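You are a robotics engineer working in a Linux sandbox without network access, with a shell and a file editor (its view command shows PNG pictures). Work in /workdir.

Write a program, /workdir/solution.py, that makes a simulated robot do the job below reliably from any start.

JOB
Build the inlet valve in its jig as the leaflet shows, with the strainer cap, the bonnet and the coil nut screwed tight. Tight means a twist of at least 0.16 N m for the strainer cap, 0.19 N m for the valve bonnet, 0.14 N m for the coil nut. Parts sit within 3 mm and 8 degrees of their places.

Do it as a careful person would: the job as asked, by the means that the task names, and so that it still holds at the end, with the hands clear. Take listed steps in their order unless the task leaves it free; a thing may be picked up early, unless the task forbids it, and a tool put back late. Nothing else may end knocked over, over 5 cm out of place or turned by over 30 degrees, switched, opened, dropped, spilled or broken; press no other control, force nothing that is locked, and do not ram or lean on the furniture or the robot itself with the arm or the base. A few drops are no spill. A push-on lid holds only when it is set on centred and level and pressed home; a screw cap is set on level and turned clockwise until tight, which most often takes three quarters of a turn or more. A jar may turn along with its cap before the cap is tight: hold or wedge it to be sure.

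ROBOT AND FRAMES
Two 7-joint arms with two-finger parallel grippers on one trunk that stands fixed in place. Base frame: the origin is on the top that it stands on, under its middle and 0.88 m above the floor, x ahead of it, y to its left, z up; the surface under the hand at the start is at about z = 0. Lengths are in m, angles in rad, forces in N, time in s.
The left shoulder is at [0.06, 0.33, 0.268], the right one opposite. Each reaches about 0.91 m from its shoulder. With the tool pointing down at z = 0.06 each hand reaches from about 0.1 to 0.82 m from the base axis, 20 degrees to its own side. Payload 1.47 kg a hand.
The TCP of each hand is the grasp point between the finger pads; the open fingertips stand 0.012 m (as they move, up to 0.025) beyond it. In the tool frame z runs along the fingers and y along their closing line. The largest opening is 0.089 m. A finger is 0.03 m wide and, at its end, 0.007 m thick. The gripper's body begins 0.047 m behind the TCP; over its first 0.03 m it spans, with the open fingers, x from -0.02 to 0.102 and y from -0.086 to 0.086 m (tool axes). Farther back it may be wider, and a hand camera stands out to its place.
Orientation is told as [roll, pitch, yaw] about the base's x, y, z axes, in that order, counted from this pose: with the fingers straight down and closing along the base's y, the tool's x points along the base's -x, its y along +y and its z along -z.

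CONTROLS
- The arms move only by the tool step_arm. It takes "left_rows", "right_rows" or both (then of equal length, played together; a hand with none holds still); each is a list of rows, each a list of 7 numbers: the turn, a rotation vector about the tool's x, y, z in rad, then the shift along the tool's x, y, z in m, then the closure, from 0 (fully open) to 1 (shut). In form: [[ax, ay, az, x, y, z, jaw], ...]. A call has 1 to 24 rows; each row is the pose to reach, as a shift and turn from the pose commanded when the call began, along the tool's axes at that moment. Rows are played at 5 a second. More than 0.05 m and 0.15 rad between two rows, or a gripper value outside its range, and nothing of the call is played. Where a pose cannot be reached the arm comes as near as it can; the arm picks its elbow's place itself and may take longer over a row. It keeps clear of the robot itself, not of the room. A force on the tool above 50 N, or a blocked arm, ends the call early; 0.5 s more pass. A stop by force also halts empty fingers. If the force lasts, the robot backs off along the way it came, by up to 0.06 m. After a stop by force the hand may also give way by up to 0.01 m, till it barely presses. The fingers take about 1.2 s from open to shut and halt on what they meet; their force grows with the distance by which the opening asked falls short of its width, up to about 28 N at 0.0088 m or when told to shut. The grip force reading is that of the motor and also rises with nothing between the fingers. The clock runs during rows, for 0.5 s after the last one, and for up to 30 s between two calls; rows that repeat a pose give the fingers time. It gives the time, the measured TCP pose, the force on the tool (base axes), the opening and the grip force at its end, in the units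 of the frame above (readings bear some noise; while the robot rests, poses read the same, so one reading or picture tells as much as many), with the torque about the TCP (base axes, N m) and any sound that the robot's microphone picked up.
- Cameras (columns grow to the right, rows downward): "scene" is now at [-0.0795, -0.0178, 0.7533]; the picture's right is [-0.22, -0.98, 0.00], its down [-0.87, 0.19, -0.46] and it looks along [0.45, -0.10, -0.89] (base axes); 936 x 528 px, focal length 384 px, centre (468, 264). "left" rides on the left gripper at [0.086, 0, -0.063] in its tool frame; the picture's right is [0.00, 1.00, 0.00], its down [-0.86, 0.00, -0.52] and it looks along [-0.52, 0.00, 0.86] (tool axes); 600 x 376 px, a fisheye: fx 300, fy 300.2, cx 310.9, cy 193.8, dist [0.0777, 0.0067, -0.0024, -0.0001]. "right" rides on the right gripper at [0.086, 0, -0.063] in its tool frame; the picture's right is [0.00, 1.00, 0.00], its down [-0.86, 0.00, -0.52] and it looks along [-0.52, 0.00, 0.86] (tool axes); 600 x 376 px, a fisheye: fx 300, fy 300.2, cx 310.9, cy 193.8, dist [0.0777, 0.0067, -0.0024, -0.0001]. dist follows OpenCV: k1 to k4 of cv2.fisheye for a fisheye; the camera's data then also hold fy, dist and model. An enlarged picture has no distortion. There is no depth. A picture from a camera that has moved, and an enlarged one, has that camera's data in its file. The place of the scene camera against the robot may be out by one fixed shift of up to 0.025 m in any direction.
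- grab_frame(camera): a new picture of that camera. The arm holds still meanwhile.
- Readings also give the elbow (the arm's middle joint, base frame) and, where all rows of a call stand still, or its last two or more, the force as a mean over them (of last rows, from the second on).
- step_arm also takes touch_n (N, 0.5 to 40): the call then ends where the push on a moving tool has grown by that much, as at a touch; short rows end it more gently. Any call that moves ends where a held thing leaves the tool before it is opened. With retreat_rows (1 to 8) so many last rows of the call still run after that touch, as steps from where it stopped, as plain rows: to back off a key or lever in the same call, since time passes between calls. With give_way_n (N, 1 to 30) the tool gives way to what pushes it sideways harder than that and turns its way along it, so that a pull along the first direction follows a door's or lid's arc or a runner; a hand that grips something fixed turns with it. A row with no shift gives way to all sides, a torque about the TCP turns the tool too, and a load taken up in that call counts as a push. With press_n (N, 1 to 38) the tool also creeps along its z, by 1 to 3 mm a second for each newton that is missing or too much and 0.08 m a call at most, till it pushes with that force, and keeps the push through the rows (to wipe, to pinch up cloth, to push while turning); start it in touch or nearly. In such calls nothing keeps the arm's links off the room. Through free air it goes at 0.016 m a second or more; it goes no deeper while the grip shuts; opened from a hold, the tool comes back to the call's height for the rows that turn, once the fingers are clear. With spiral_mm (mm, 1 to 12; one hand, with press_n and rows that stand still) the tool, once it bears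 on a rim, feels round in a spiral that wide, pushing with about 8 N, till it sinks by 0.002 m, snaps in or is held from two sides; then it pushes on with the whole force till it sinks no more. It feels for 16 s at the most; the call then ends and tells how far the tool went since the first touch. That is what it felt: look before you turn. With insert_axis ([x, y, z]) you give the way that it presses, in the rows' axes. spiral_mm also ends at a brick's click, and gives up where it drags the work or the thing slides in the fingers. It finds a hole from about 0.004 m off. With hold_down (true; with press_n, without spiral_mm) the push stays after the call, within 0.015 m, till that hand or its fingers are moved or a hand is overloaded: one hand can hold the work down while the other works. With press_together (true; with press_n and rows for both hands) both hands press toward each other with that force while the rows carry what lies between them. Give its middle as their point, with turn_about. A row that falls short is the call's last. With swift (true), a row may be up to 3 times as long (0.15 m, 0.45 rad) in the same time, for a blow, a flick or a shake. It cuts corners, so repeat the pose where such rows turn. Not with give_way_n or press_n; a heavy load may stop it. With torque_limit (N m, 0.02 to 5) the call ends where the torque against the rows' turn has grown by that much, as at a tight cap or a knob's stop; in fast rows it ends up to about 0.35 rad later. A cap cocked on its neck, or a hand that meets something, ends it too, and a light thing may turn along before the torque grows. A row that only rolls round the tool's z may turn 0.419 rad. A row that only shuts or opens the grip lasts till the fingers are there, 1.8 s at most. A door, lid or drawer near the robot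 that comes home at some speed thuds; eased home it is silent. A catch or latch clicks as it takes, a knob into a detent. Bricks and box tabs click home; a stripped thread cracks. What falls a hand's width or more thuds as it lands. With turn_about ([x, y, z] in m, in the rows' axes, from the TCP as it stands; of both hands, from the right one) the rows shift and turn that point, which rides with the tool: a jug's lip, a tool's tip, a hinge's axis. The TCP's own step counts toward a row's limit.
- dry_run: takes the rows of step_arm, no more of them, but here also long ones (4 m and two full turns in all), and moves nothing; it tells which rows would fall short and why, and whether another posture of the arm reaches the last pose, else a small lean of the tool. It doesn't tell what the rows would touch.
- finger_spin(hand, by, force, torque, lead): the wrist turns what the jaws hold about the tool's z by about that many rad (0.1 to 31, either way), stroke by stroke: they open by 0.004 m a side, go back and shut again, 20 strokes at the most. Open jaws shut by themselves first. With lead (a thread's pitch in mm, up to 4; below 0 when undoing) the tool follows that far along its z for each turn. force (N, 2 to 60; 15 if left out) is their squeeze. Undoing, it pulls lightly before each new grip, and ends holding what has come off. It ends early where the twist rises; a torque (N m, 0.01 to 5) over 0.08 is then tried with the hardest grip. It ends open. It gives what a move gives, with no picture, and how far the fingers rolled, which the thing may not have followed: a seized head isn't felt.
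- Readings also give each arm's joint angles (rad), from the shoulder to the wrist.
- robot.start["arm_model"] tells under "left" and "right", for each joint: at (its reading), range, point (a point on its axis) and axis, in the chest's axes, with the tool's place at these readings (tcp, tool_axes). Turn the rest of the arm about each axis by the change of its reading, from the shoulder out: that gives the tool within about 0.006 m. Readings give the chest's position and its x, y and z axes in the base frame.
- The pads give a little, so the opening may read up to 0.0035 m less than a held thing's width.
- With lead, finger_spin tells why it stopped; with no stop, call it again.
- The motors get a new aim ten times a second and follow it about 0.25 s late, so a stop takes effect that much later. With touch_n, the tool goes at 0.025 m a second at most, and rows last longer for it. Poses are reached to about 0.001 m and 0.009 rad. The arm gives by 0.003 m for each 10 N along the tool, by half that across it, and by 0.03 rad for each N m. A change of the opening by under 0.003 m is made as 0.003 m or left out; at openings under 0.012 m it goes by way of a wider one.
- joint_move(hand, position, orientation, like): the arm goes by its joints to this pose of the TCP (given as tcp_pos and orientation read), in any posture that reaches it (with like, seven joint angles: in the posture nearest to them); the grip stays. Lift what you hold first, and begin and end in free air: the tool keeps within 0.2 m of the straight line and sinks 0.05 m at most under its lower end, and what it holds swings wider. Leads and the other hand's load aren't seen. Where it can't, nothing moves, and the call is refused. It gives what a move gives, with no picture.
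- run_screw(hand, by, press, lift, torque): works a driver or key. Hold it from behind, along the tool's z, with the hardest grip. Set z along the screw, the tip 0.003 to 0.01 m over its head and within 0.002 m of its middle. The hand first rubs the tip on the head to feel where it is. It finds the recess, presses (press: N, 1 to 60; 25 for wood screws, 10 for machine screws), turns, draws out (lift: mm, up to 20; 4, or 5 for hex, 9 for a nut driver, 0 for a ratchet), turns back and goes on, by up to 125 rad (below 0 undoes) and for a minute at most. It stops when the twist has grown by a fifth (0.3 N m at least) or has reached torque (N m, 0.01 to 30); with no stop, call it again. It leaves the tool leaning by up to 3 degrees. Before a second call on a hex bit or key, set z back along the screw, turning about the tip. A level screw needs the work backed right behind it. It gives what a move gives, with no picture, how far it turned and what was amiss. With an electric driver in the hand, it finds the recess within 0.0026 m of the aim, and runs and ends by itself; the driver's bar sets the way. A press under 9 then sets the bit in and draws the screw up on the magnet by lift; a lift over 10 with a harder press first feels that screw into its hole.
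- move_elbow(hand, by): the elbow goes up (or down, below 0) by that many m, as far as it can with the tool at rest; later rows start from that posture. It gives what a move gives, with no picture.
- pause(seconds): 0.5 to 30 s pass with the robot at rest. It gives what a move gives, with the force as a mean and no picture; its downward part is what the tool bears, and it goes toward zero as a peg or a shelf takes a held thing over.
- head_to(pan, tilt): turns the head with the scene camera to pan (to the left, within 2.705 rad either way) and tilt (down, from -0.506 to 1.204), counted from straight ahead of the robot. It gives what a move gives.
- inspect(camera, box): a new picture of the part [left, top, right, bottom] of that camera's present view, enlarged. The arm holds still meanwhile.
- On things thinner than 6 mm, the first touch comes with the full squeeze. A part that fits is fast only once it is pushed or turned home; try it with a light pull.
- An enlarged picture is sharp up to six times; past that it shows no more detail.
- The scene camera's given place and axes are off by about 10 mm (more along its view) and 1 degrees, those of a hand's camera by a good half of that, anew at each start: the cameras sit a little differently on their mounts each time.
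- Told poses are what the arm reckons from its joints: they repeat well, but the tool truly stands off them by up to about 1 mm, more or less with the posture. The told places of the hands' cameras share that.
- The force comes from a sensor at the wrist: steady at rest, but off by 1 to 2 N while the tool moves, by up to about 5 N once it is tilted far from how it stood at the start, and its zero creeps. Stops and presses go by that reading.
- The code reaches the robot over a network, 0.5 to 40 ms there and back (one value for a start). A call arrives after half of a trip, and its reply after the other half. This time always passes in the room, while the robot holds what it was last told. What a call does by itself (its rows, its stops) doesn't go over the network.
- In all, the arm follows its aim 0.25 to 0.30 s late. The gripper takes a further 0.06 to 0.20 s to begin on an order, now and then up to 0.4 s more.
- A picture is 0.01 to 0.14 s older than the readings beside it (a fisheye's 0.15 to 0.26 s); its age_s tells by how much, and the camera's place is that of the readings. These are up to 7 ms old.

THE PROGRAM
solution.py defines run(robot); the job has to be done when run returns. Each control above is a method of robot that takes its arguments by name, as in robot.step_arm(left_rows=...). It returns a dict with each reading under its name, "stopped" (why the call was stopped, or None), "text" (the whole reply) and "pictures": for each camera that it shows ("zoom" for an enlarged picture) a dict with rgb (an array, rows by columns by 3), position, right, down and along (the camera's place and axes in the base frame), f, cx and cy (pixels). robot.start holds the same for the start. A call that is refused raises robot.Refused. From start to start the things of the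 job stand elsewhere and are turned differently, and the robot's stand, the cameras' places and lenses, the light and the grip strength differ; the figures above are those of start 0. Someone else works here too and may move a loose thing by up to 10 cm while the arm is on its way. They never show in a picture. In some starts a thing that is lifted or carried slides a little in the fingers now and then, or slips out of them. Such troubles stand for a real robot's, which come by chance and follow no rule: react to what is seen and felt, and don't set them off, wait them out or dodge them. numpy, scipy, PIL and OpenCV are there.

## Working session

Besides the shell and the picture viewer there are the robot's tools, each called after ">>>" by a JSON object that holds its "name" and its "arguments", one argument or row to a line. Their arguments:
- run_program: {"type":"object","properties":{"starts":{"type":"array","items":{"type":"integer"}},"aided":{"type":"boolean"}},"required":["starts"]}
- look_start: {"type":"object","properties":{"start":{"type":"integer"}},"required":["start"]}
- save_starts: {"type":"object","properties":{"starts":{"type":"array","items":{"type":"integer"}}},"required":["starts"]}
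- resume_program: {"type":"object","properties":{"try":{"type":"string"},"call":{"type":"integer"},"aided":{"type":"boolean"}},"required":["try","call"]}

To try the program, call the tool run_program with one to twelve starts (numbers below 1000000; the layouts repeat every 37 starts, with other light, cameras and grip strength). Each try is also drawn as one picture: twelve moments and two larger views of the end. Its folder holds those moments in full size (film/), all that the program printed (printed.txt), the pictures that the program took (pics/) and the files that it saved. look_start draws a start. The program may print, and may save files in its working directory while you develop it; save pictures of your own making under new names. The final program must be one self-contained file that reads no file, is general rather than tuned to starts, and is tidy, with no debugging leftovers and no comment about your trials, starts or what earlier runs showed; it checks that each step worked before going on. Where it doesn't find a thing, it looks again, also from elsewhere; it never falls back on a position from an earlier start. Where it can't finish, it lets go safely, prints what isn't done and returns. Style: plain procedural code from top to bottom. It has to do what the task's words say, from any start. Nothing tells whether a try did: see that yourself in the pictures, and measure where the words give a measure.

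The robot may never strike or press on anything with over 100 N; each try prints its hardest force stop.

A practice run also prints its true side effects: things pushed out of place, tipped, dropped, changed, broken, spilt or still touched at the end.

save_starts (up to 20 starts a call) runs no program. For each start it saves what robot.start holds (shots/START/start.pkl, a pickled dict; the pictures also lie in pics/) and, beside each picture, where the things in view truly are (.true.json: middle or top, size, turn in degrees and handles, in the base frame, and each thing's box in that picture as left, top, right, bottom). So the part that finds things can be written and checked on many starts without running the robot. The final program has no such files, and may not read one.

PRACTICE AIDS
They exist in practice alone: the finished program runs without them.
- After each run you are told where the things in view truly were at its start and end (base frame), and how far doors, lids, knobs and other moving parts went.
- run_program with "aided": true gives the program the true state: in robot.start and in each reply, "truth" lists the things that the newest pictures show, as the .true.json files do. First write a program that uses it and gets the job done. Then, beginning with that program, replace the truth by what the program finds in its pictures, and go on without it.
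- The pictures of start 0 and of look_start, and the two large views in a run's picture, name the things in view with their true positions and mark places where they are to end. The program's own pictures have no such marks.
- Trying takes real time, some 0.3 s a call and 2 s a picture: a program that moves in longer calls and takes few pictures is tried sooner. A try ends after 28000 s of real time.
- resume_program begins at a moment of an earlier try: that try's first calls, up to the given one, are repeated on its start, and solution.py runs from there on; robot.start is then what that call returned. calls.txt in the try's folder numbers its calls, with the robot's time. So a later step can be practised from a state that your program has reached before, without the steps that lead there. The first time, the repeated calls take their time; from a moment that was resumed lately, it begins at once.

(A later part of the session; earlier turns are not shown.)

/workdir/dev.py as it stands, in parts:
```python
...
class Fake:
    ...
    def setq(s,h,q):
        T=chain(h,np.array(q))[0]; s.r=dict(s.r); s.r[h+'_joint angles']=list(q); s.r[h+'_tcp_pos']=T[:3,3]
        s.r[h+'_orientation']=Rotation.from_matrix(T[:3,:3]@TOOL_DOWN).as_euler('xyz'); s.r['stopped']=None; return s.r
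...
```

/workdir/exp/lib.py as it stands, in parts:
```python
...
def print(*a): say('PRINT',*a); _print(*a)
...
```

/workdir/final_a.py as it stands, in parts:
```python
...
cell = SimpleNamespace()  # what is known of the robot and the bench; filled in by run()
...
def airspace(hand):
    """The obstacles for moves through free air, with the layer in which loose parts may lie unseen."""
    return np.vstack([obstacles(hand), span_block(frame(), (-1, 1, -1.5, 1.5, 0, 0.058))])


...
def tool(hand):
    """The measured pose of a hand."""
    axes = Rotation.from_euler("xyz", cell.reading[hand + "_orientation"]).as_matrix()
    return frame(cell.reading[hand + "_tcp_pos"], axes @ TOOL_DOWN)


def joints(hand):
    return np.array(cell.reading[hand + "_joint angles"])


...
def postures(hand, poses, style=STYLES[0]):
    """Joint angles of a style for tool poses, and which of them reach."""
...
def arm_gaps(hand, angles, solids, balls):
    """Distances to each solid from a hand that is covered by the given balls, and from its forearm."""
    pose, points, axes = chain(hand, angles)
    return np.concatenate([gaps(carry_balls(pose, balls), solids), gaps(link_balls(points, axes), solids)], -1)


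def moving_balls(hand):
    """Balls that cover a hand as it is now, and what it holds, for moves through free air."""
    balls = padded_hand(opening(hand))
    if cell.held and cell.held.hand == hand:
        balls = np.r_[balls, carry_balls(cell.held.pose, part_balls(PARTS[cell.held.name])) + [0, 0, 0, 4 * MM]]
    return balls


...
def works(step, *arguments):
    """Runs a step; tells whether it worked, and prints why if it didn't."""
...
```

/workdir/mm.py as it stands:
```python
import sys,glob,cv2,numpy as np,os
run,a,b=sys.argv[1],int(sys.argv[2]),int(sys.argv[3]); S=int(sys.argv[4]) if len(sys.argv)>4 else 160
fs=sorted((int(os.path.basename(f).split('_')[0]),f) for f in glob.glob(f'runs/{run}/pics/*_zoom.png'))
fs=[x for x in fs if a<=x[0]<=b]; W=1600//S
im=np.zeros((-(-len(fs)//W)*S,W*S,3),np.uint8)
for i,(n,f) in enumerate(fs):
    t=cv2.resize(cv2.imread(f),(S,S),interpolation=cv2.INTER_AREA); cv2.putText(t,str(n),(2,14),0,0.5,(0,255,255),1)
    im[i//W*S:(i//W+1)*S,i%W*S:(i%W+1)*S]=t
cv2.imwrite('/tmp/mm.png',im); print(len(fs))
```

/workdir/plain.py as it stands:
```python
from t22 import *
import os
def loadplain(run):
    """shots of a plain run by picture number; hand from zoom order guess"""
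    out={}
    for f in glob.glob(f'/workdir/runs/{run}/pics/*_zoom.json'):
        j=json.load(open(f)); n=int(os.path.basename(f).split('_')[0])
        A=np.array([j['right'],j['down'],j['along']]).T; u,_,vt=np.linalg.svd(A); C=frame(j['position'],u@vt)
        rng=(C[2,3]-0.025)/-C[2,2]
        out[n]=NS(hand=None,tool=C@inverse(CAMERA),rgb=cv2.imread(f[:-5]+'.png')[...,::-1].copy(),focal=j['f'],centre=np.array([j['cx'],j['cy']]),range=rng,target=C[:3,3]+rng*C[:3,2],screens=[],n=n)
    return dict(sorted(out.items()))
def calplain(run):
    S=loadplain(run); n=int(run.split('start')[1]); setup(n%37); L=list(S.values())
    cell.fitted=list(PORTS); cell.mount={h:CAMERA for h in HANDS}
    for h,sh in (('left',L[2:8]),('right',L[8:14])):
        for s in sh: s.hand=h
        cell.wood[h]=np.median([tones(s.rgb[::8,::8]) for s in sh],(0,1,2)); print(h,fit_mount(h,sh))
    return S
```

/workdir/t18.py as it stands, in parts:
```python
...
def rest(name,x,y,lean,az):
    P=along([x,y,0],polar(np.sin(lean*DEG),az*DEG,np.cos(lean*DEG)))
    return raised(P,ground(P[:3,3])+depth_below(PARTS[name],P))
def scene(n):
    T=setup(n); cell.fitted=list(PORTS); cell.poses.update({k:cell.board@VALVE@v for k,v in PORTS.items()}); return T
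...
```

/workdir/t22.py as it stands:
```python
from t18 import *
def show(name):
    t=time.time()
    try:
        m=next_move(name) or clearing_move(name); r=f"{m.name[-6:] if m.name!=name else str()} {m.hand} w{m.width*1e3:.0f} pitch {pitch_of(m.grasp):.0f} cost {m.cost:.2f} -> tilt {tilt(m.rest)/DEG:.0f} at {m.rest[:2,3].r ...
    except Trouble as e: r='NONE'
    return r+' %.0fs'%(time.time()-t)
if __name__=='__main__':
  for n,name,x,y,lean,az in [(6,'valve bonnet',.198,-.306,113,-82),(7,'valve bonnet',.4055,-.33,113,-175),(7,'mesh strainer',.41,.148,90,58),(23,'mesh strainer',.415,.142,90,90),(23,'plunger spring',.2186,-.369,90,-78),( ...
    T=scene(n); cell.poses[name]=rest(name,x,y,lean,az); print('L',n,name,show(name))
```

>>> {"name": "run_program", "arguments": {
  "starts": [2016,2017,2018,2019,2020,2021,2022,2023],
  "aided": false
}}

```text
start 2016: the program ran to its end; ended at 1187 s after 466 calls; force stops 0; side effects: none; picture: runs/048_start2016/film.png
truly, at the start (base frame, m): mesh strainer middle [0.165, 0.071, 0.03], turned 115.0 degrees; valve diaphragm middle [0.233, -0.261, 0.022], turned -94.0 degrees; valve plunger middle [0.451, 0.069, 0.021], turned -162.0 degrees; plunger spring middle [0.24, -0.005, 0.02], turned 26.0 degrees; solenoid coil middle [0.405, -0.032, 0.03], turned 30.0 degrees; strainer cap middle [0.423, -0.185, 0.024], turned 72.0 degrees; valve bonnet middle [0.441, -0.254, 0.024], turned -3.0 degrees; coil nut middle [0.171, -0.019, 0.019], turned 131.0 degrees; power switch middle [0.314, -0.445, 0.246], turned to 0.0 degrees (shut 0.0, open 70.0); humidity dial middle [0.315, -0.485, 0.348], turned to 0.0 degrees (shut 0.0, open 270.0); inlet valve body middle [0.265, -0.119, 0.03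], turned -90.0 degrees; water panel carton middle [0.323, 0.338, 0.082], turned -90.0 degrees; valve kit board middle [0.3, -0.12, 0.015], turned -90.0 degrees; blower switch middle [0.314, -0.525, 0.246], turned to 0.0 degrees (shut 0.0, open 70.0); valve leaflet middle [0.639, -0.148, 0.133], turned -73.0 degrees; water valve lever middle [0.206, -0.475, 0.065], turned to 0.0 degrees (shut 0.0, open 90.0)
truly, at the end (base frame, m): mesh strainer middle [0.265, -0.08, 0.04], turned 115.0 degrees; valve diaphragm middle [0.266, -0.148, 0.046], turned -94.0 degrees; valve plunger middle [0.266, -0.148, 0.061], turned 174.0 degrees; plunger spring middle [0.266, -0.148, 0.082], turned 24.0 degrees; solenoid coil middle [0.269, -0.148, 0.08], turned -90.0 degrees; strainer cap middle [0.265, -0.08, 0.052], turned 72.0 degrees; valve bonnet middle [0.265, -0.148, 0.076], turned 80.0 degrees; coil nut middle [0.265, -0.148, 0.106], turned 108.0 degrees; water panel carton middle [0.323, 0.338, 0.082], turned -90.0 degrees; humidity dial middle [0.315, -0.485, 0.348], turned to 0.0 degrees (shut 0.0, open 270.0); new pad frame middle [0.392, 0.421, 0.029], turned -92.0 degrees; power switch middle [0.314, -0.445, 0.246], turned to 0.0 degrees (shut 0.0, open 70.0); blower switch middle [0.314, -0.525, 0.246], turned to 0.0 degrees (shut 0.0, open 70.0)
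truly, parts that move: power switch turns from 0 (shut) to 70 (open) degrees: 0 at the start, 0 to 0 on the way, 0 at the end; humidity dial turns from 0 (shut) to 270 (open) degrees: 0 at the start, 0 to 0 on the way, 0 at the end; blower switch turns from 0 (shut) to 70 (open) degrees: 0 at the start, 0 to 0 on the way, 0 at the end; water valve lever turns from 0 (shut) to 90 (open) degrees: 0 at the start, 0 to 0 on the way, 0 at the end
The valve is built.

start 2017: the program ran to its end; ended at 1239 s after 534 calls; force stops 0; side effects: none; picture: runs/048_start2017/film.png
truly, at the start (base frame, m): mesh strainer middle [0.349, -0.083, 0.03], turned 127.0 degrees; valve diaphragm middle [0.181, -0.25, 0.022], turned 172.0 degrees; valve plunger middle [0.17, -0.09, 0.033], turned 113.0 degrees; plunger spring middle [0.312, -0.007, 0.02], turned -168.0 degrees; solenoid coil middle [0.295, -0.306, 0.03], turned -105.0 degrees; strainer cap middle [0.268, 0.001, 0.024], turned -112.0 degrees; valve bonnet middle [0.425, -0.208, 0.029], turned -97.0 degrees; coil nut middle [0.239, -0.234, 0.019], turned -168.0 degrees; power switch middle [0.314, -0.445, 0.246], turned to 0.0 degrees (shut 0.0, open 70.0); humidity dial middle [0.315, -0.485, 0.348], turned to 0.0 degrees (shut 0.0, open 270.0); blower switch middle [0.314, -0.525, 0.246], turned to 0.0 degrees (shut 0.0, open 70.0); valve leaflet middle [0.602, -0.144, 0.133], turned -92.0 degrees; water valve lever middle [0.206, -0.475, 0.065], turned to 0.0 degrees (shut 0.0, open 90.0); inlet valve body middle [0.265, -0.119, 0.03], turned -90.0 degrees; valve kit board middle [0.3, -0.12, 0.015], turned -90.0 degrees; water panel carton middle [0.323, 0.338, 0.082], turned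 -90.0 degrees
truly, at the end (base frame, m): mesh strainer middle [0.264, -0.08, 0.04], turned 148.0 degrees; valve diaphragm middle [0.265, -0.148, 0.046], turned 173.0 degrees; valve plunger middle [0.265, -0.148, 0.061], turned 90.0 degrees; plunger spring middle [0.265, -0.148, 0.082], turned 170.0 degrees; solenoid coil middle [0.268, -0.149, 0.08], turned -92.0 degrees; strainer cap middle [0.264, -0.081, 0.052], turned -112.0 degrees; valve bonnet middle [0.265, -0.149, 0.076], turned 124.0 degrees; coil nut middle [0.265, -0.149, 0.106], turned -167.0 degrees; water panel carton middle [0.323, 0.338, 0.082], turned -90.0 degrees; humidity dial middle [0.315, -0.485, 0.348], turned to 0.0 degrees (shut 0.0, open 270.0); new pad frame middle [0.392, 0.421, 0.029], turned -92.0 degrees; power switch middle [0.314, -0.445, 0.246], turned to 0.0 degrees (shut 0.0, open 70.0); blower switch middle [0.314, -0.525, 0.246], turned to 0.0 degrees (shut 0.0, open 70.0)
truly, parts that move: power switch turns from 0 (shut) to 70 (open) degrees: 0 at the start, 0 to 0 on the way, 0 at the end; humidity dial turns from 0 (shut) to 270 (open) degrees: 0 at the start, 0 to 0 on the way, 0 at the end; blower switch turns from 0 (shut) to 70 (open) degrees: 0 at the start, 0 to 0 on the way, 0 at the end; water valve lever turns from 0 (shut) to 90 (open) degrees: 0 at the start, 0 to 0 on the way, 0 at the end
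Trouble: the fingers didn't shut on the coil nut.
The valve is built.

start 2018: the program ran to its end; ended at 1902 s after 859 calls; force stops 0; side effects: none; picture: runs/048_start2018/film.png
truly, at the start (base frame, m): mesh strainer middle [0.135, -0.107, 0.008], turned -90.0 degrees; valve diaphragm middle [0.226, 0.078, 0.018], turned -113.0 degrees; valve plunger middle [0.166, -0.149, 0.033], turned 22.0 degrees; plunger spring middle [0.288, 0.08, 0.008], turned -174.0 degrees; solenoid coil middle [0.378, -0.097, 0.03], turned -85.0 degrees; strainer cap middle [0.342, 0.088, 0.016], turned 4.0 degrees; valve bonnet middle [0.197, -0.036, 0.029], turned 4.0 degrees; coil nut middle [0.187, -0.26, 0.019], turned 90.0 degrees; humidifier door middle [0.268, -0.839, 0.297], turned to 0.1 degrees (shut 0.0, open 112.0); blower switch middle [0.314, -0.575, 0.246], turned to 0.0 degrees (shut 0.0, open 70.0); humidity dial middle [0.315, -0.535, 0.348], turned to 0.0 degrees (shut 0.0, open 270.0); power switch middle [0.314, -0.495, 0.246], turned to 0.0 degrees (shut 0.0, open 70.0); valve leaflet middle [0.618, -0.052, 0.133], turned -84.0 degrees; water valve lever middle [0.206, -0.525, 0.065], turned to 0.0 degrees (shut 0.0, open 90.0); valve kit board middle [0.3, -0.17, 0.015], turned -90.0 degrees; inlet valve body middle [0.265, -0.169, 0.03], turned -90.0 degrees
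truly, at the end (base frame, m): mesh strainer middle [0.264, -0.13, 0.04], turned 123.0 degrees; valve diaphragm middle [0.264, -0.198, 0.046], turned 119.0 degrees; valve plunger middle [0.264, -0.198, 0.061], turned 44.0 degrees; plunger spring middle [0.265, -0.198, 0.082], turned -84.0 degrees; solenoid coil middle [0.269, -0.198, 0.08], turned -91.0 degrees; strainer cap middle [0.265, -0.13, 0.052], turned 108.0 degrees; valve bonnet middle [0.265, -0.198, 0.076], turned 110.0 degrees; coil nut middle [0.265, -0.198, 0.106], turned 93.0 degrees; water panel carton middle [0.323, 0.288, 0.082], turned -90.0 degrees; humidity dial middle [0.315, -0.535, 0.348], turned to 0.0 degrees (shut 0.0, open 270.0); new pad frame middle [0.392, 0.371, 0.029], turned -92.0 degrees; power switch middle [0.314, -0.495, 0.246], turned to 0.0 degrees (shut 0.0, open 70.0)
truly, parts that move: humidifier door turns from 0 (shut) to 112 (open) degrees: 0.1 at the start, 0.1 to 0.1 on the way, 0.1 at the end; blower switch turns from 0 (shut) to 70 (open) degrees: 0 at the start, 0 to 0 on the way, 0 at the end; humidity dial turns from 0 (shut) to 270 (open) degrees: 0 at the start, 0 to 0 on the way, 0 at the end; power switch turns from 0 (shut) to 70 (open) degrees: 0 at the start, 0 to 0 on the way, 0 at the end; water valve lever turns from 0 (shut) to 90 (open) degrees: 0 at the start, 0 to 0 on the way, 0 at the end
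Trouble: the valve bonnet didn't come up with the hand.
Trouble: the valve bonnet has slipped out of the fingers.
Trouble: the valve bonnet didn't come up with the hand.
The valve is built.

start 2019: the program ran to its end; ended at 1342 s after 587 calls; force stops 0; side effects: none; picture: runs/048_start2019/film.png
truly, at the start (base frame, m): mesh strainer middle [0.352, -0.169, 0.03], turned -53.0 degrees; valve diaphragm middle [0.353, -0.263, 0.022], turned 40.0 degrees; valve plunger middle [0.194, 0.063, 0.033], turned -29.0 degrees; plunger spring middle [0.196, -0.182, 0.02], turned -174.0 degrees; solenoid coil middle [0.166, -0.03, 0.03], turned 54.0 degrees; strainer cap middle [0.405, -0.146, 0.024], turned 123.0 degrees; valve bonnet middle [0.418, -0.338, 0.029], turned 1.0 degrees; coil nut middle [0.17, -0.345, 0.019], turned 172.0 degrees; power switch middle [0.314, -0.445, 0.246], turned to 0.0 degrees (shut 0.0, open 70.0); humidity dial middle [0.315, -0.485, 0.348], turned to 0.0 degrees (shut 0.0, open 270.0); blower switch middle [0.314, -0.525, 0.246], turned to 0.0 degrees (shut 0.0, open 70.0); water valve lever middle [0.206, -0.475, 0.065], turned to 0.0 degrees (shut 0.0, open 90.0); inlet valve body middle [0.265, -0.119, 0.03], turned -90.0 degrees; valve leaflet middle [0.622, -0.191, 0.133], turned -93.0 degrees; valve kit board middle [0.3, -0.12, 0.015], turned -90.0 degrees; water panel carton middle [0.323, 0.338, 0.082], turned -90.0 degrees
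truly, at the end (base frame, m): mesh strainer middle [0.265, -0.081, 0.04], turned -30.0 degrees; valve diaphragm middle [0.265, -0.148, 0.046], turned 59.0 degrees; valve plunger middle [0.266, -0.148, 0.061], turned -51.0 degrees; plunger spring middle [0.266, -0.148, 0.082], turned -174.0 degrees; solenoid coil middle [0.268, -0.148, 0.08], turned -91.0 degrees; strainer cap middle [0.265, -0.08, 0.052], turned 146.0 degrees; valve bonnet middle [0.265, -0.148, 0.076], turned 126.0 degrees; coil nut middle [0.265, -0.148, 0.106], turned -114.0 degrees; humidity dial middle [0.315, -0.485, 0.348], turned to 0.0 degrees (shut 0.0, open 270.0); water panel carton middle [0.323, 0.338, 0.082], turned -90.0 degrees; power switch middle [0.314, -0.445, 0.246], turned to 0.0 degrees (shut 0.0, open 70.0); new pad frame middle [0.392, 0.421, 0.029], turned -92.0 degrees; blower switch middle [0.314, -0.525, 0.246], turned to 0.0 degrees (shut 0.0, open 70.0)
truly, parts that move: power switch turns from 0 (shut) to 70 (open) degrees: 0 at the start, 0 to 0 on the way, 0 at the end; humidity dial turns from 0 (shut) to 270 (open) degrees: 0 at the start, 0 to 0 on the way, 0 at the end; blower switch turns from 0 (shut) to 70 (open) degrees: 0 at the start, 0 to 0 on the way, 0 at the end; water valve lever turns from 0 (shut) to 90 (open) degrees: 0 at the start, 0 to 0 on the way, 0 at the end
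Trouble: there is no room to set the valve bonnet down.
Trouble: there is no room to set the valve bonnet down.
Trouble: there is no room to set the valve bonnet down.
Trouble: there is no room to set the valve bonnet down.
The valve is built.

start 2020: the program ran to its end; ended at 1366 s after 609 calls; force stops 0; side effects: none; picture: runs/048_start2020/film.png
truly, at the start (base frame, m): mesh strainer middle [0.344, -0.049, 0.03], turned 35.0 degrees; valve diaphragm middle [0.422, -0.134, 0.022], turned 87.0 degrees; valve plunger middle [0.233, 0.004, 0.033], turned -32.0 degrees; plunger spring middle [0.318, -0.124, 0.02], turned -47.0 degrees; solenoid coil middle [0.171, -0.051, 0.03], turned 72.0 degrees; strainer cap middle [0.172, 0.112, 0.024], turned -112.0 degrees; valve bonnet middle [0.304, 0.014, 0.029], turned -107.0 degrees; coil nut middle [0.273, -0.242, 0.019], turned 171.0 degrees; power switch middle [0.314, -0.445, 0.246], turned to 0.0 degrees (shut 0.0, open 70.0); humidity dial middle [0.315, -0.485, 0.348], turned to 0.0 degrees (shut 0.0, open 270.0); inlet valve body middle [0.265, -0.119, 0.03], turned -90.0 degrees; valve kit board middle [0.3, -0.12, 0.015], turned -90.0 degrees; blower switch middle [0.314, -0.525, 0.246], turned to 0.0 degrees (shut 0.0, open 70.0); valve leaflet middle [0.619, -0.052, 0.133], turned -78.0 degrees; water panel carton middle [0.323, 0.338, 0.082], turned -90.0 degrees; water valve lever middle [0.206, -0.475, 0.065], turned to 0.0 degrees (shut 0.0, open 90.0)
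truly, at the end (base frame, m): mesh strainer middle [0.265, -0.08, 0.04], turned 53.0 degrees; valve diaphragm middle [0.264, -0.148, 0.046], turned 64.0 degrees; valve plunger middle [0.264, -0.148, 0.061], turned -34.0 degrees; plunger spring middle [0.264, -0.149, 0.082], turned -47.0 degrees; solenoid coil middle [0.269, -0.147, 0.08], turned -89.0 degrees; strainer cap middle [0.265, -0.08, 0.052], turned -83.0 degrees; valve bonnet middle [0.265, -0.148, 0.076], turned -125.0 degrees; coil nut middle [0.265, -0.148, 0.106], turned 171.0 degrees; water panel carton middle [0.323, 0.338, 0.082], turned -90.0 degrees; humidity dial middle [0.315, -0.485, 0.348], turned to 0.0 degrees (shut 0.0, open 270.0); new pad frame middle [0.392, 0.421, 0.029], turned -92.0 degrees; power switch middle [0.314, -0.445, 0.246], turned to 0.0 degrees (shut 0.0, open 70.0); blower switch middle [0.314, -0.525, 0.246], turned to 0.0 degrees (shut 0.0, open 70.0)
truly, parts that move: power switch turns from 0 (shut) to 70 (open) degrees: 0 at the start, 0 to 0 on the way, 0 at the end; humidity dial turns from 0 (shut) to 270 (open) degrees: 0 at the start, 0 to 0 on the way, 0 at the end; blower switch turns from 0 (shut) to 70 (open) degrees: 0 at the start, 0 to 0 on the way, 0 at the end; water valve lever turns from 0 (shut) to 90 (open) degrees: 0 at the start, 0 to 0 on the way, 0 at the end
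Trouble: the mesh strainer has swung in the fingers.
Trouble: the strainer cap didn't come up with the hand.
The valve is built.

start 2021: the program ran to its end; ended at 1417 s after 664 calls; force stops 0; side effects: none; picture: runs/048_start2021/film.png
truly, at the start (base frame, m): mesh strainer middle [0.415, 0.142, 0.008], turned 0.0 degrees; valve diaphragm middle [0.324, -0.115, 0.022], turned -180.0 degrees; valve plunger middle [0.447, 0.067, 0.021], turned 29.0 degrees; plunger spring middle [0.219, -0.37, 0.006], turned -167.0 degrees; solenoid coil middle [0.295, 0.032, 0.03], turned 38.0 degrees; strainer cap middle [0.133, -0.098, 0.016], turned -83.0 degrees; valve bonnet middle [0.402, 0.025, 0.029], turned -56.0 degrees; coil nut middle [0.165, -0.038, 0.019], turned 108.0 degrees; water panel carton middle [0.323, 0.338, 0.082], turned -90.0 degrees; inlet valve body middle [0.265, -0.119, 0.03], turned -90.0 degrees; valve kit board middle [0.3, -0.12, 0.015], turned -90.0 degrees; valve leaflet middle [0.622, -0.054, 0.133], turned -82.0 degrees; power switch middle [0.314, -0.445, 0.246], turned to 0.0 degrees (shut 0.0, open 70.0); new pad frame middle [0.392, 0.421, 0.029], turned -92.0 degrees; humidity dial middle [0.315, -0.485, 0.348], turned to 0.0 degrees (shut 0.0, open 270.0); blower switch middle [0.314, -0.525, 0.246], turned to 0.0 degrees (shut 0.0, open 70.0)
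truly, at the end (base frame, m): mesh strainer middle [0.265, -0.08, 0.04], turned 101.0 degrees; valve diaphragm middle [0.265, -0.148, 0.046], turned -179.0 degrees; valve plunger middle [0.265, -0.148, 0.061], turned 28.0 degrees; plunger spring middle [0.219, -0.37, 0.006], turned -167.0 degrees; solenoid coil middle [0.295, 0.032, 0.03], turned 38.0 degrees; strainer cap middle [0.265, -0.08, 0.052], turned 19.0 degrees; valve bonnet middle [0.4, 0.024, 0.029], turned -74.0 degrees; coil nut middle [0.165, -0.038, 0.019], turned 108.0 degrees; water valve lever middle [0.206, -0.475, 0.065], turned to 0.0 degrees (shut 0.0, open 90.0); blower switch middle [0.314, -0.525, 0.246], turned to 0.0 degrees (shut 0.0, open 70.0); power switch middle [0.314, -0.445, 0.246], turned to 0.0 degrees (shut 0.0, open 70.0); humidity dial middle [0.315, -0.485, 0.348], turned to 0.0 degrees (shut 0.0, open 270.0); water panel carton middle [0.323, 0.338, 0.082], turned -90.0 degrees; humidifier door middle [0.268, -0.788, 0.297], turned to 0.1 degrees (shut 0.0, open 112.0); old pad frame middle [0.338, -0.79, 0.269], turned -90.0 degrees; new pad frame middle [0.392, 0.421, 0.029], turned -92.0 degrees
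truly, parts that move: power switch turns from 0 (shut) to 70 (open) degrees: 0 at the start, 0 to 0 on the way, 0 at the end; humidity dial turns from 0 (shut) to 270 (open) degrees: 0 at the start, 0 to 0 on the way, 0 at the end; blower switch turns from 0 (shut) to 70 (open) degrees: 0 at the start, 0 to 0 on the way, 0 at the end; water valve lever turns from 0 (shut) to 90 (open) degrees: 0 at the start, 0 to 0 on the way, 0 at the end; humidifier door turns from 0 (shut) to 112 (open) degrees: 0.1 at the start, 0.1 to 0.1 on the way, 0.1 at the end
Trouble: the right arm can't get out of the way.
Trouble: the right arm can't get out of the way.
Trouble: the right arm can't get out of the way.
Trouble: the right arm can't get out of the way.
Trouble: the right arm can't get out of the way.
Trouble: the right arm can't get out of the way.
Trouble: the right arm can't get out of the way.
Trouble: the right arm can't get out of the way.
Trouble: the right arm can't get out of the way.
Trouble: the right arm can't get out of the way.
Trouble: the right arm can't get out of the way.
Not done: plunger spring, valve bonnet, solenoid coil, coil nut.

start 2022: the program ran to its end; ended at 1365 s after 583 calls; force stops 0; side effects: none; picture: runs/048_start2022/film.png
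truly, at the start (base frame, m): mesh strainer middle [0.424, -0.081, 0.03], turned -42.0 degrees; valve diaphragm middle [0.433, 0.089, 0.022], turned 98.0 degrees; valve plunger middle [0.187, -0.328, 0.033], turned -14.0 degrees; plunger spring middle [0.333, -0.095, 0.02], turned 144.0 degrees; solenoid coil middle [0.19, -0.145, 0.03], turned 144.0 degrees; strainer cap middle [0.18, 0.134, 0.018], turned -132.0 degrees; valve bonnet middle [0.334, -0.33, 0.029], turned 101.0 degrees; coil nut middle [0.411, -0.343, 0.019], turned 115.0 degrees; humidifier door middle [0.268, -0.789, 0.297], turned to 0.1 degrees (shut 0.0, open 112.0); blower switch middle [0.314, -0.525, 0.246], turned to 0.0 degrees (shut 0.0, open 70.0); humidity dial middle [0.315, -0.485, 0.348], turned to 0.0 degrees (shut 0.0, open 270.0); power switch middle [0.314, -0.445, 0.246], turned to 0.0 degrees (shut 0.0, open 70.0); valve leaflet middle [0.628, -0.077, 0.133], turned -101.0 degrees; water valve lever middle [0.206, -0.475, 0.065], turned to 0.0 degrees (shut 0.0, open 90.0); valve kit board middle [0.3, -0.12, 0.015], turned -90.0 degrees; inlet valve body middle [0.265, -0.119, 0.03], turned -90.0 degrees
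truly, at the end (base frame, m): mesh strainer middle [0.266, -0.08, 0.04], turned -19.0 degrees; valve diaphragm middle [0.265, -0.148, 0.046], turned 30.0 degrees; valve plunger middle [0.265, -0.148, 0.061], turned 165.0 degrees; plunger spring middle [0.265, -0.148, 0.082], turned 120.0 degrees; solenoid coil middle [0.269, -0.147, 0.08], turned -89.0 degrees; strainer cap middle [0.265, -0.08, 0.052], turned -62.0 degrees; valve bonnet middle [0.265, -0.148, 0.076], turned 33.0 degrees; coil nut middle [0.265, -0.148, 0.106], turned 3.0 degrees; water panel carton middle [0.323, 0.338, 0.082], turned -90.0 degrees; humidity dial middle [0.315, -0.485, 0.348], turned to 0.0 degrees (shut 0.0, open 270.0); new pad frame middle [0.392, 0.421, 0.029], turned -92.0 degrees; power switch middle [0.314, -0.445, 0.246], turned to 0.0 degrees (shut 0.0, open 70.0); blower switch middle [0.314, -0.525, 0.246], turned to 0.0 degrees (shut 0.0, open 70.0)
truly, parts that move: humidifier door turns from 0 (shut) to 112 (open) degrees: 0.1 at the start, 0.1 to 0.1 on the way, 0.1 at the end; blower switch turns from 0 (shut) to 70 (open) degrees: 0 at the start, 0 to 0 on the way, 0 at the end; humidity dial turns from 0 (shut) to 270 (open) degrees: 0 at the start, 0 to 0 on the way, 0 at the end; power switch turns from 0 (shut) to 70 (open) degrees: 0 at the start, 0 to 0 on the way, 0 at the end; water valve lever turns from 0 (shut) to 90 (open) degrees: 0 at the start, 0 to 0 on the way, 0 at the end
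Trouble: the valve bonnet didn't come up with the hand.
The valve is built.

start 2023: the program ran to its end; ended at 1386 s after 602 calls; force stops 0; side effects: none; picture: runs/048_start2023/film.png
truly, at the start (base frame, m): mesh strainer middle [0.351, -0.093, 0.03], turned 108.0 degrees; valve diaphragm middle [0.349, 0.097, 0.022], turned -110.0 degrees; valve plunger middle [0.212, 0.141, 0.006], turned -1.0 degrees; plunger spring middle [0.352, -0.229, 0.02], turned 134.0 degrees; solenoid coil middle [0.351, -0.3, 0.03], turned 29.0 degrees; strainer cap middle [0.415, 0.107, 0.024], turned 138.0 degrees; valve bonnet middle [0.188, -0.335, 0.029], turned 4.0 degrees; coil nut middle [0.347, -0.185, 0.019], turned -68.0 degrees; humidifier door middle [0.268, -0.789, 0.297], turned to 0.1 degrees (shut 0.0, open 112.0); old distribution tray middle [0.338, -0.79, 0.444], turned -90.0 degrees; old pad frame middle [0.338, -0.79, 0.269], turned -90.0 degrees; blower switch middle [0.314, -0.525, 0.246], turned to 0.0 degrees (shut 0.0, open 70.0); humidity dial middle [0.315, -0.485, 0.348], turned to 0.0 degrees (shut 0.0, open 270.0); valve leaflet middle [0.568, -0.169, 0.133], turned -86.0 degrees; power switch middle [0.314, -0.445, 0.246], turned to 0.0 degrees (shut 0.0, open 70.0); valve kit board middle [0.3, -0.12, 0.015], turned -90.0 degrees
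truly, at the end (base frame, m): mesh strainer middle [0.265, -0.08, 0.04], turned 130.0 degrees; valve diaphragm middle [0.265, -0.147, 0.046], turned -66.0 degrees; valve plunger middle [0.265, -0.147, 0.061], turned 11.0 degrees; plunger spring middle [0.265, -0.147, 0.082], turned 155.0 degrees; solenoid coil middle [0.269, -0.148, 0.08], turned -92.0 degrees; strainer cap middle [0.265, -0.08, 0.052], turned 137.0 degrees; valve bonnet middle [0.265, -0.148, 0.076], turned 167.0 degrees; coil nut middle [0.265, -0.148, 0.106], turned -69.0 degrees; water panel carton middle [0.323, 0.338, 0.082], turned -90.0 degrees; humidity dial middle [0.315, -0.485, 0.348], turned to 0.0 degrees (shut 0.0, open 270.0); new pad frame middle [0.392, 0.421, 0.029], turned -92.0 degrees; power switch middle [0.314, -0.445, 0.246], turned to 0.0 degrees (shut 0.0, open 70.0); blower switch middle [0.314, -0.525, 0.246], turned to 0.0 degrees (shut 0.0, open 70.0)
truly, parts that move: humidifier door turns from 0 (shut) to 112 (open) degrees: 0.1 at the start, 0.1 to 0.1 on the way, 0.1 at the end; blower switch turns from 0 (shut) to 70 (open) degrees: 0 at the start, 0 to 0 on the way, 0 at the end; humidity dial turns from 0 (shut) to 270 (open) degrees: 0 at the start, 0 to 0 on the way, 0 at the end; power switch turns from 0 (shut) to 70 (open) degrees: 0 at the start, 0 to 0 on the way, 0 at the end; water valve lever turns from 0 (shut) to 90 (open) degrees: 0 at the start, 0 to 0 on the way, 0 at the end
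Trouble: the fingers didn't shut on the valve plunger.
Trouble: stopped (right hand): the held thing left the tool; the commanded pose is now the measured one.
The valve is built.
```

View /workdir/runs/048_start2021/film.png

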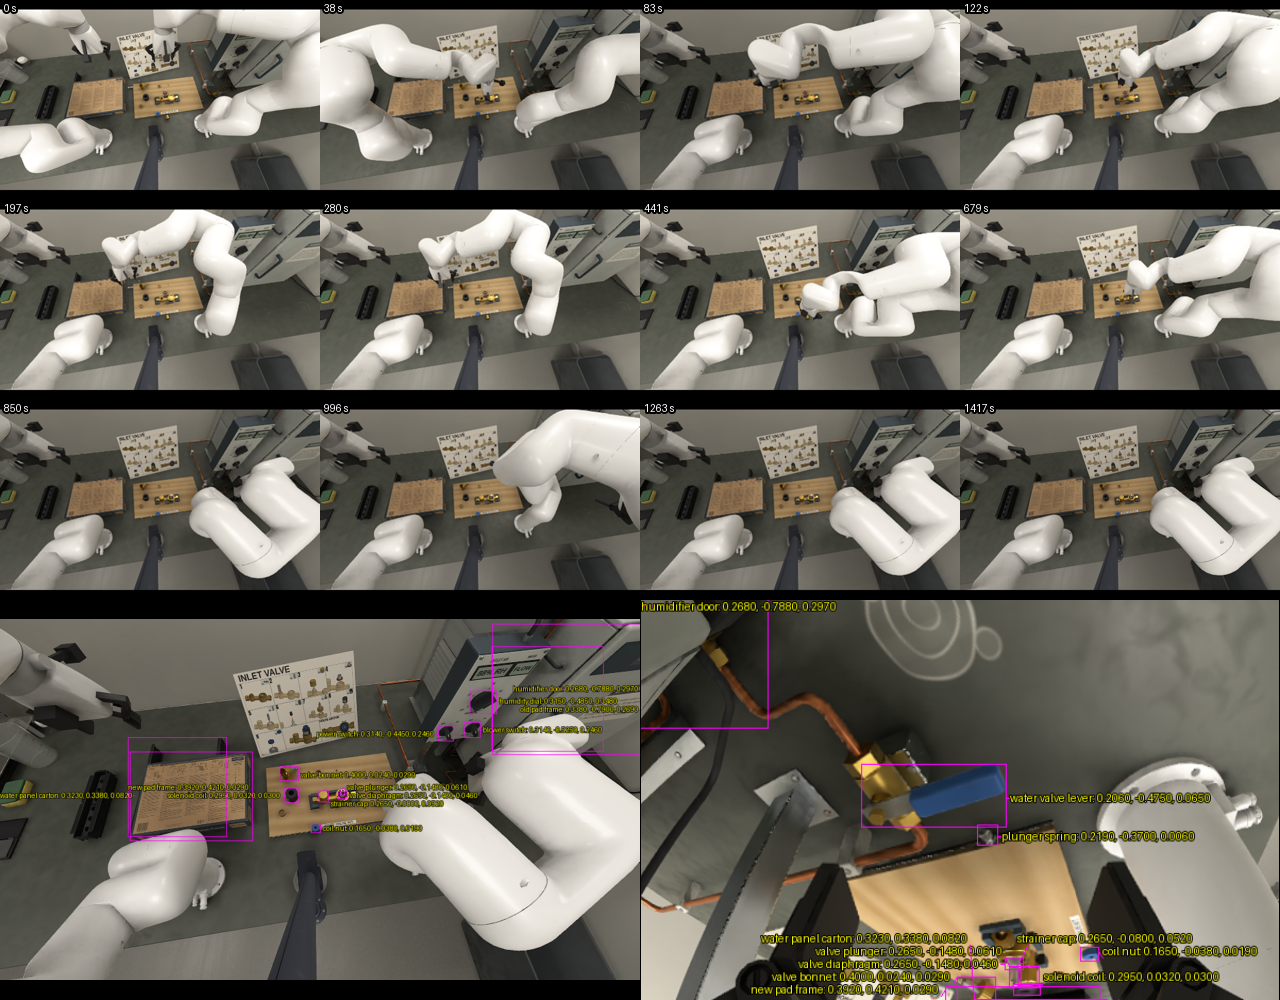

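```bash
cd /workdir; cp solution.py final_b.py; sed -n '330,470p' runs/048_start2021/calls.txt | awk '{printf "%s:%s:%s ",$1,$2,substr($4,1,5)}'; echo; tail -3 runs/048_start2021/calls.txt; ls runs/048_start2021/pics | grep png | sed 's/_zoom.png//' | sort -n | tr '\n' ' '
```

```text
330:681.7:step_ 331:683.2:step_ 332:685.4:step_ 333:686.4:joint 334:688.5:step_ 335:688.5:inspe 336:691.0:joint 337:692.0:pause 338:692.1:inspe 339:694.6:joint 340:695.6:pause 341:695.6:inspe 342:698.3:step_ 343:701.1:joint 344:704.0:joint 345:705.0:pause 346:705.0:inspe 347:708.4:step_ 348:710.3:step_ 349:712.0:step_ 350:714.1:step_ 351:716.0:joint 352:717.0:pause 353:717.0:inspe 354:718.2:step_ 355:718.2:inspe 356:719.6:step_ 357:724.1:step_ 358:726.3:step_ 359:727.8:step_ 360:730.0:step_ 361:730.8:joint 362:732.9:step_ 363:732.9:inspe 364:735.6:joint 365:736.6:pause 366:736.6:inspe 367:738.4:joint 368:739.4:pause 369:739.4:inspe 370:742.1:joint 371:744.5:joint 372:745.5:pause 373:745.5:inspe 374:748.4:joint 375:751.2:joint 376:752.2:pause 377:752.2:inspe 378:756.1:joint 379:757.8:joint 380:759.5:joint 381:761.7:joint 382:764.0:joint 383:766.2:joint 384:768.8:joint 385:770.3:joint 386:771.7:joint 387:773.8:joint 388:774.8:pause 389:774.8:inspe 390:786.2:joint 391:791.5:step_ 392:794.3:joint 393:797.8:joint 394:799.0:joint 395:800.7:joint 396:802.2:joint 397:804.4:joint 398:807.0:joint 399:808.9:joint 400:810.2:joint 401:811.2:pause 402:811.2:inspe 403:814.9:joint 404:817.9:joint 405:818.9:pause 406:818.9:inspe 407:823.1:joint 408:824.8:joint 409:826.4:joint 410:827.9:joint 411:829.5:joint 412:831.8:joint 413:833.6:joint 414:835.0:joint 415:836.4:joint 416:838.5:joint 417:839.5:pause 418:839.5:inspe 419:850.1:joint 420:855.1:step_ 421:858.0:joint 422:861.2:joint 423:862.4:joint 424:864.1:joint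 425:865.6:joint 426:867.2:joint 427:869.1:joint 428:870.9:joint 429:873.1:joint 430:874.1:pause 431:874.1:inspe 432:877.5:joint 433:880.5:joint 434:881.5:pause 435:881.5:inspe 436:885.0:joint 437:886.9:joint 438:888.5:joint 439:890.8:joint 440:893.0:joint 441:896.0:joint 442:897.9:joint 443:899.3:joint 444:900.7:joint 445:902.8:joint 446:903.8:pause 447:903.8:inspe 448:914.3:joint 449:919.0:step_ 450:921.9:joint 451:925.0:joint 452:926.3:joint 453:928.0:joint 454:930.3:joint 455:931.9:joint 456:934.5:joint 457:936.3:joint 458:937.7:joint 459:938.7:pause 460:938.7:inspe 461:941.5:joint 462:944.5:joint 463:945.5:pause 464:945.5:inspe 465:949.3:joint 466:951.1:joint 467:952.8:joint 468:955.0:joint 469:957.2:joint 470:960.2:joint 
658 1388.1 s inspect
659 1410.9 s joint_move
660 1417.3 s step_arm
000_left.png 000_right.png 000_scene.png 004 014 018 023 026 030 033 037 045 048 052 056 059 063 068 071 075 078 083 087 091 095 100 104 107 111 115 119 123 127 130 134 138 141 146 151 155 160 165 169 174 178 183 186 191 195 199 205 213 221 225 228 232 241 251 254 257 262 269 271 281 284 287 290 294 298 303 313 323 326 329 333 341 343 355 358 361 365 372 374 383 386 389 394 402 404 412 415 418 422 426 439 453 457 469 483 487 500 513 518 530 544 548 560 574 578 590 610 614 626 646 650 662 676 680 692 706 710 722 
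```

>>> {"name": "save_starts", "arguments": {
  "starts": [2021,2019]
}}

```text
shots/2021: start.pkl, pics/000_scene.true.json, pics/000_right.true.json, pics/000_left.true.json
shots/2019: start.pkl, pics/000_scene.true.json, pics/000_right.true.json, pics/000_left.true.json
```

```bash
cd /workdir; cat tl.py; sed -n 385,425p runs/048_start2021/calls.txt
```

```text
import json,pickle
PARTS=['mesh strainer','strainer cap','valve diaphragm','valve plunger','plunger spring','valve bonnet','solenoid coil','coil nut']
def truth(s):
    T={}
    for c in ['scene','left','right']:
        for t in json.load(open(f'/workdir/shots/{s}/pics/000_{c}.true.json'))['things']: T[t['name']]=t
    return T
def start(s): return pickle.load(open(f'/workdir/shots/{s}/start.pkl','rb'))
385 770.3 s joint_move
386 771.7 s joint_move
387 773.8 s joint_move
388 774.8 s pause
389 774.8 s inspect
390 786.2 s joint_move
391 791.5 s step_arm
392 794.3 s joint_move
393 797.8 s joint_move
394 799.0 s joint_move
395 800.7 s joint_move
396 802.2 s joint_move
397 804.4 s joint_move
398 807.0 s joint_move
399 808.9 s joint_move
400 810.2 s joint_move
401 811.2 s pause
402 811.2 s inspect
403 814.9 s joint_move
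404 817.9 s joint_move
405 818.9 s pause
406 818.9 s inspect
407 823.1 s joint_move
408 824.8 s joint_move
409 826.4 s joint_move
410 827.9 s joint_move
411 829.5 s joint_move
412 831.8 s joint_move
413 833.6 s joint_move
414 835.0 s joint_move
415 836.4 s joint_move
416 838.5 s joint_move
417 839.5 s pause
418 839.5 s inspect
419 850.1 s joint_move
420 855.1 s step_arm
421 858.0 s joint_move
422 861.2 s joint_move
423 862.4 s joint_move
424 864.1 s joint_move
425 865.6 s joint_move
```

```bash
cd /workdir; cat > t64.py <<'EOF'
from plain import *
run='048_start2021'
S=loadplain(run); T=scene(2021); L=list(S.values())
print(T.get('valve leaflet'))
cell.poses['plunger spring']=rest('plunger spring',.2186,-.369,90,-78)
for n in (422,426,439,453,457,469):
    q,ok=postures('right',S[n].tool); print(n,S[n].tool[:3,3],q.round(2),ok)
cell.reading=cell.robot.setq('right',postures('right',S[439].tool)[0]); cell.hand='right'
cell.reading=cell.robot.setq('left',cell.parked['left'])
q0=joints('right')
_route=route
def route(h,g,s):
    t=time.time(); r=_route(h,g,s); print(' route to',g.round(2),None if r is None else len(r),'%.1fs'%(time.time()-t)); return r
import plain,t22,t18,dev
dev.route=route
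g=arm_gaps('right',q0,airspace('right'),moving_balls('right')); print(g.argsort()[:5],np.sort(g)[:5],len(g)//2)
print(works(park,'right'))
for l in cell.robot.log: print(l)
EOF
python3 t64.py
```

```text
{'name': 'valve leaflet', 'centre': [0.622, -0.054, 0.133], 'size': [0.42, 0.193, 0.265], 'yaw': -82.0, 'tilt': 0, 'foot_top_z': [0.0, 0.265], 'box': [176, 185, 528, 405]}
422 [ 0.2348 -0.3349  0.0956] [ 0.36 -0.53  0.06  2.95 -0.37  1.15  2.6 ] True
426 [ 0.2572 -0.3544  0.0949] [-0.02 -0.52  0.02  2.9  -0.12  1.03 -0.32] True
439 [ 0.1902 -0.4426  0.1283] [-1.   -0.92 -0.03  3.03  0.23  1.22  0.85] True
453 [ 0.2467 -0.3436  0.0969] [ 0.2  -0.37  0.04  2.82 -0.28  1.17  2.76] True
457 [ 0.2576 -0.3544  0.0949] [-0.02 -0.51  0.02  2.9  -0.12  1.04 -0.33] True
469 [ 0.1904 -0.4424  0.1278] [-0.99 -0.92 -0.03  3.03  0.23  1.22  0.85] True
[23 24 62 60 15] [0.0095 0.0148 0.0182 0.0259 0.0299] 38
 route to [ 0.21 -0.41  0.01  1.5  -0.06  1.75  0.2 ] None 0.7s
 route to [ 0.21 -0.41  0.01  1.5  -0.06  1.75  0.2 ] None 0.7s
 route to [ 0.28 -0.36  0.03  1.45 -0.19  1.82  0.63] None 0.6s
 route to [ 0.28 -0.36  0.03  1.45 -0.19  1.82  0.63] None 0.6s
 route to [ 0.13 -0.4  -0.01  1.5   0.08  1.76 -0.25] None 0.6s
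 route to [ 0.13 -0.4  -0.01  1.5   0.08  1.76 -0.25] None 0.6s
 route to [ 0.33 -0.28  0.05  1.36 -0.28  1.93  1.04] None 0.7s
 route to [ 0.33 -0.28  0.05  1.36 -0.28  1.93  1.04] None 0.7s
Trouble: the right arm can't get out of the way.
False
('right', array([-1.04, -0.84, -0.08,  2.93,  0.15,  1.19,  0.84]))
```

```bash
cd /workdir; grep finger_spin runs/048_start2019/calls.txt; sed -n '335,420p' runs/048_start2019/calls.txt | awk '{printf "%s:%s:%s ",$1,$2,substr($4,1,5)}'; echo; python3 mm.py 048_start2019 350 520 200
```

```text
197 383.6 s finger_spin
199 444.9 s finger_spin
201 471.7 s finger_spin
469 938.2 s finger_spin
471 1002.6 s finger_spin
562 1210.1 s finger_spin
564 1273.3 s finger_spin
566 1313.3 s finger_spin
335:691.1:joint 336:692.1:pause 337:692.1:inspe 338:693.0:inspe 339:695.5:joint 340:696.5:pause 341:696.5:inspe 342:698.5:joint 343:699.5:pause 344:699.5:inspe 345:701.5:joint 346:702.5:pause 347:702.5:inspe 348:704.6:joint 349:705.6:pause 350:705.6:inspe 351:707.7:joint 352:708.7:pause 353:708.7:inspe 354:710.6:joint 355:711.6:pause 356:711.6:inspe 357:712.5:inspe 358:714.5:joint 359:715.5:pause 360:715.5:inspe 361:717.6:joint 362:718.6:pause 363:718.6:inspe 364:720.7:joint 365:721.7:pause 366:721.7:inspe 367:723.7:joint 368:724.7:pause 369:724.7:inspe 370:726.7:joint 371:727.7:pause 372:727.7:inspe 373:729.7:joint 374:730.7:pause 375:730.7:inspe 376:731.6:inspe 377:733.7:joint 378:734.7:pause 379:734.7:inspe 380:736.9:joint 381:737.9:pause 382:737.9:inspe 383:739.9:joint 384:740.9:pause 385:740.9:inspe 386:743.0:joint 387:744.0:pause 388:744.0:inspe 389:746.1:joint 390:747.1:pause 391:747.1:inspe 392:749.1:joint 393:750.1:pause 394:750.1:inspe 395:755.4:step_ 396:756.9:step_ 397:759.0:step_ 398:759.9:joint 399:762.1:step_ 400:762.1:inspe 401:766.2:joint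 402:767.2:pause 403:767.2:inspe 404:772.6:joint 405:773.6:pause 406:773.6:inspe 407:780.7:step_ 408:782.1:joint 409:783.1:pause 410:783.1:inspe 411:786.6:step_ 412:788.3:step_ 413:790.0:step_ 414:792.2:step_ 415:795.4:joint 416:797.7:joint 417:798.7:pause 418:798.7:inspe 419:801.1:joint 420:802.1:pause 
45
```

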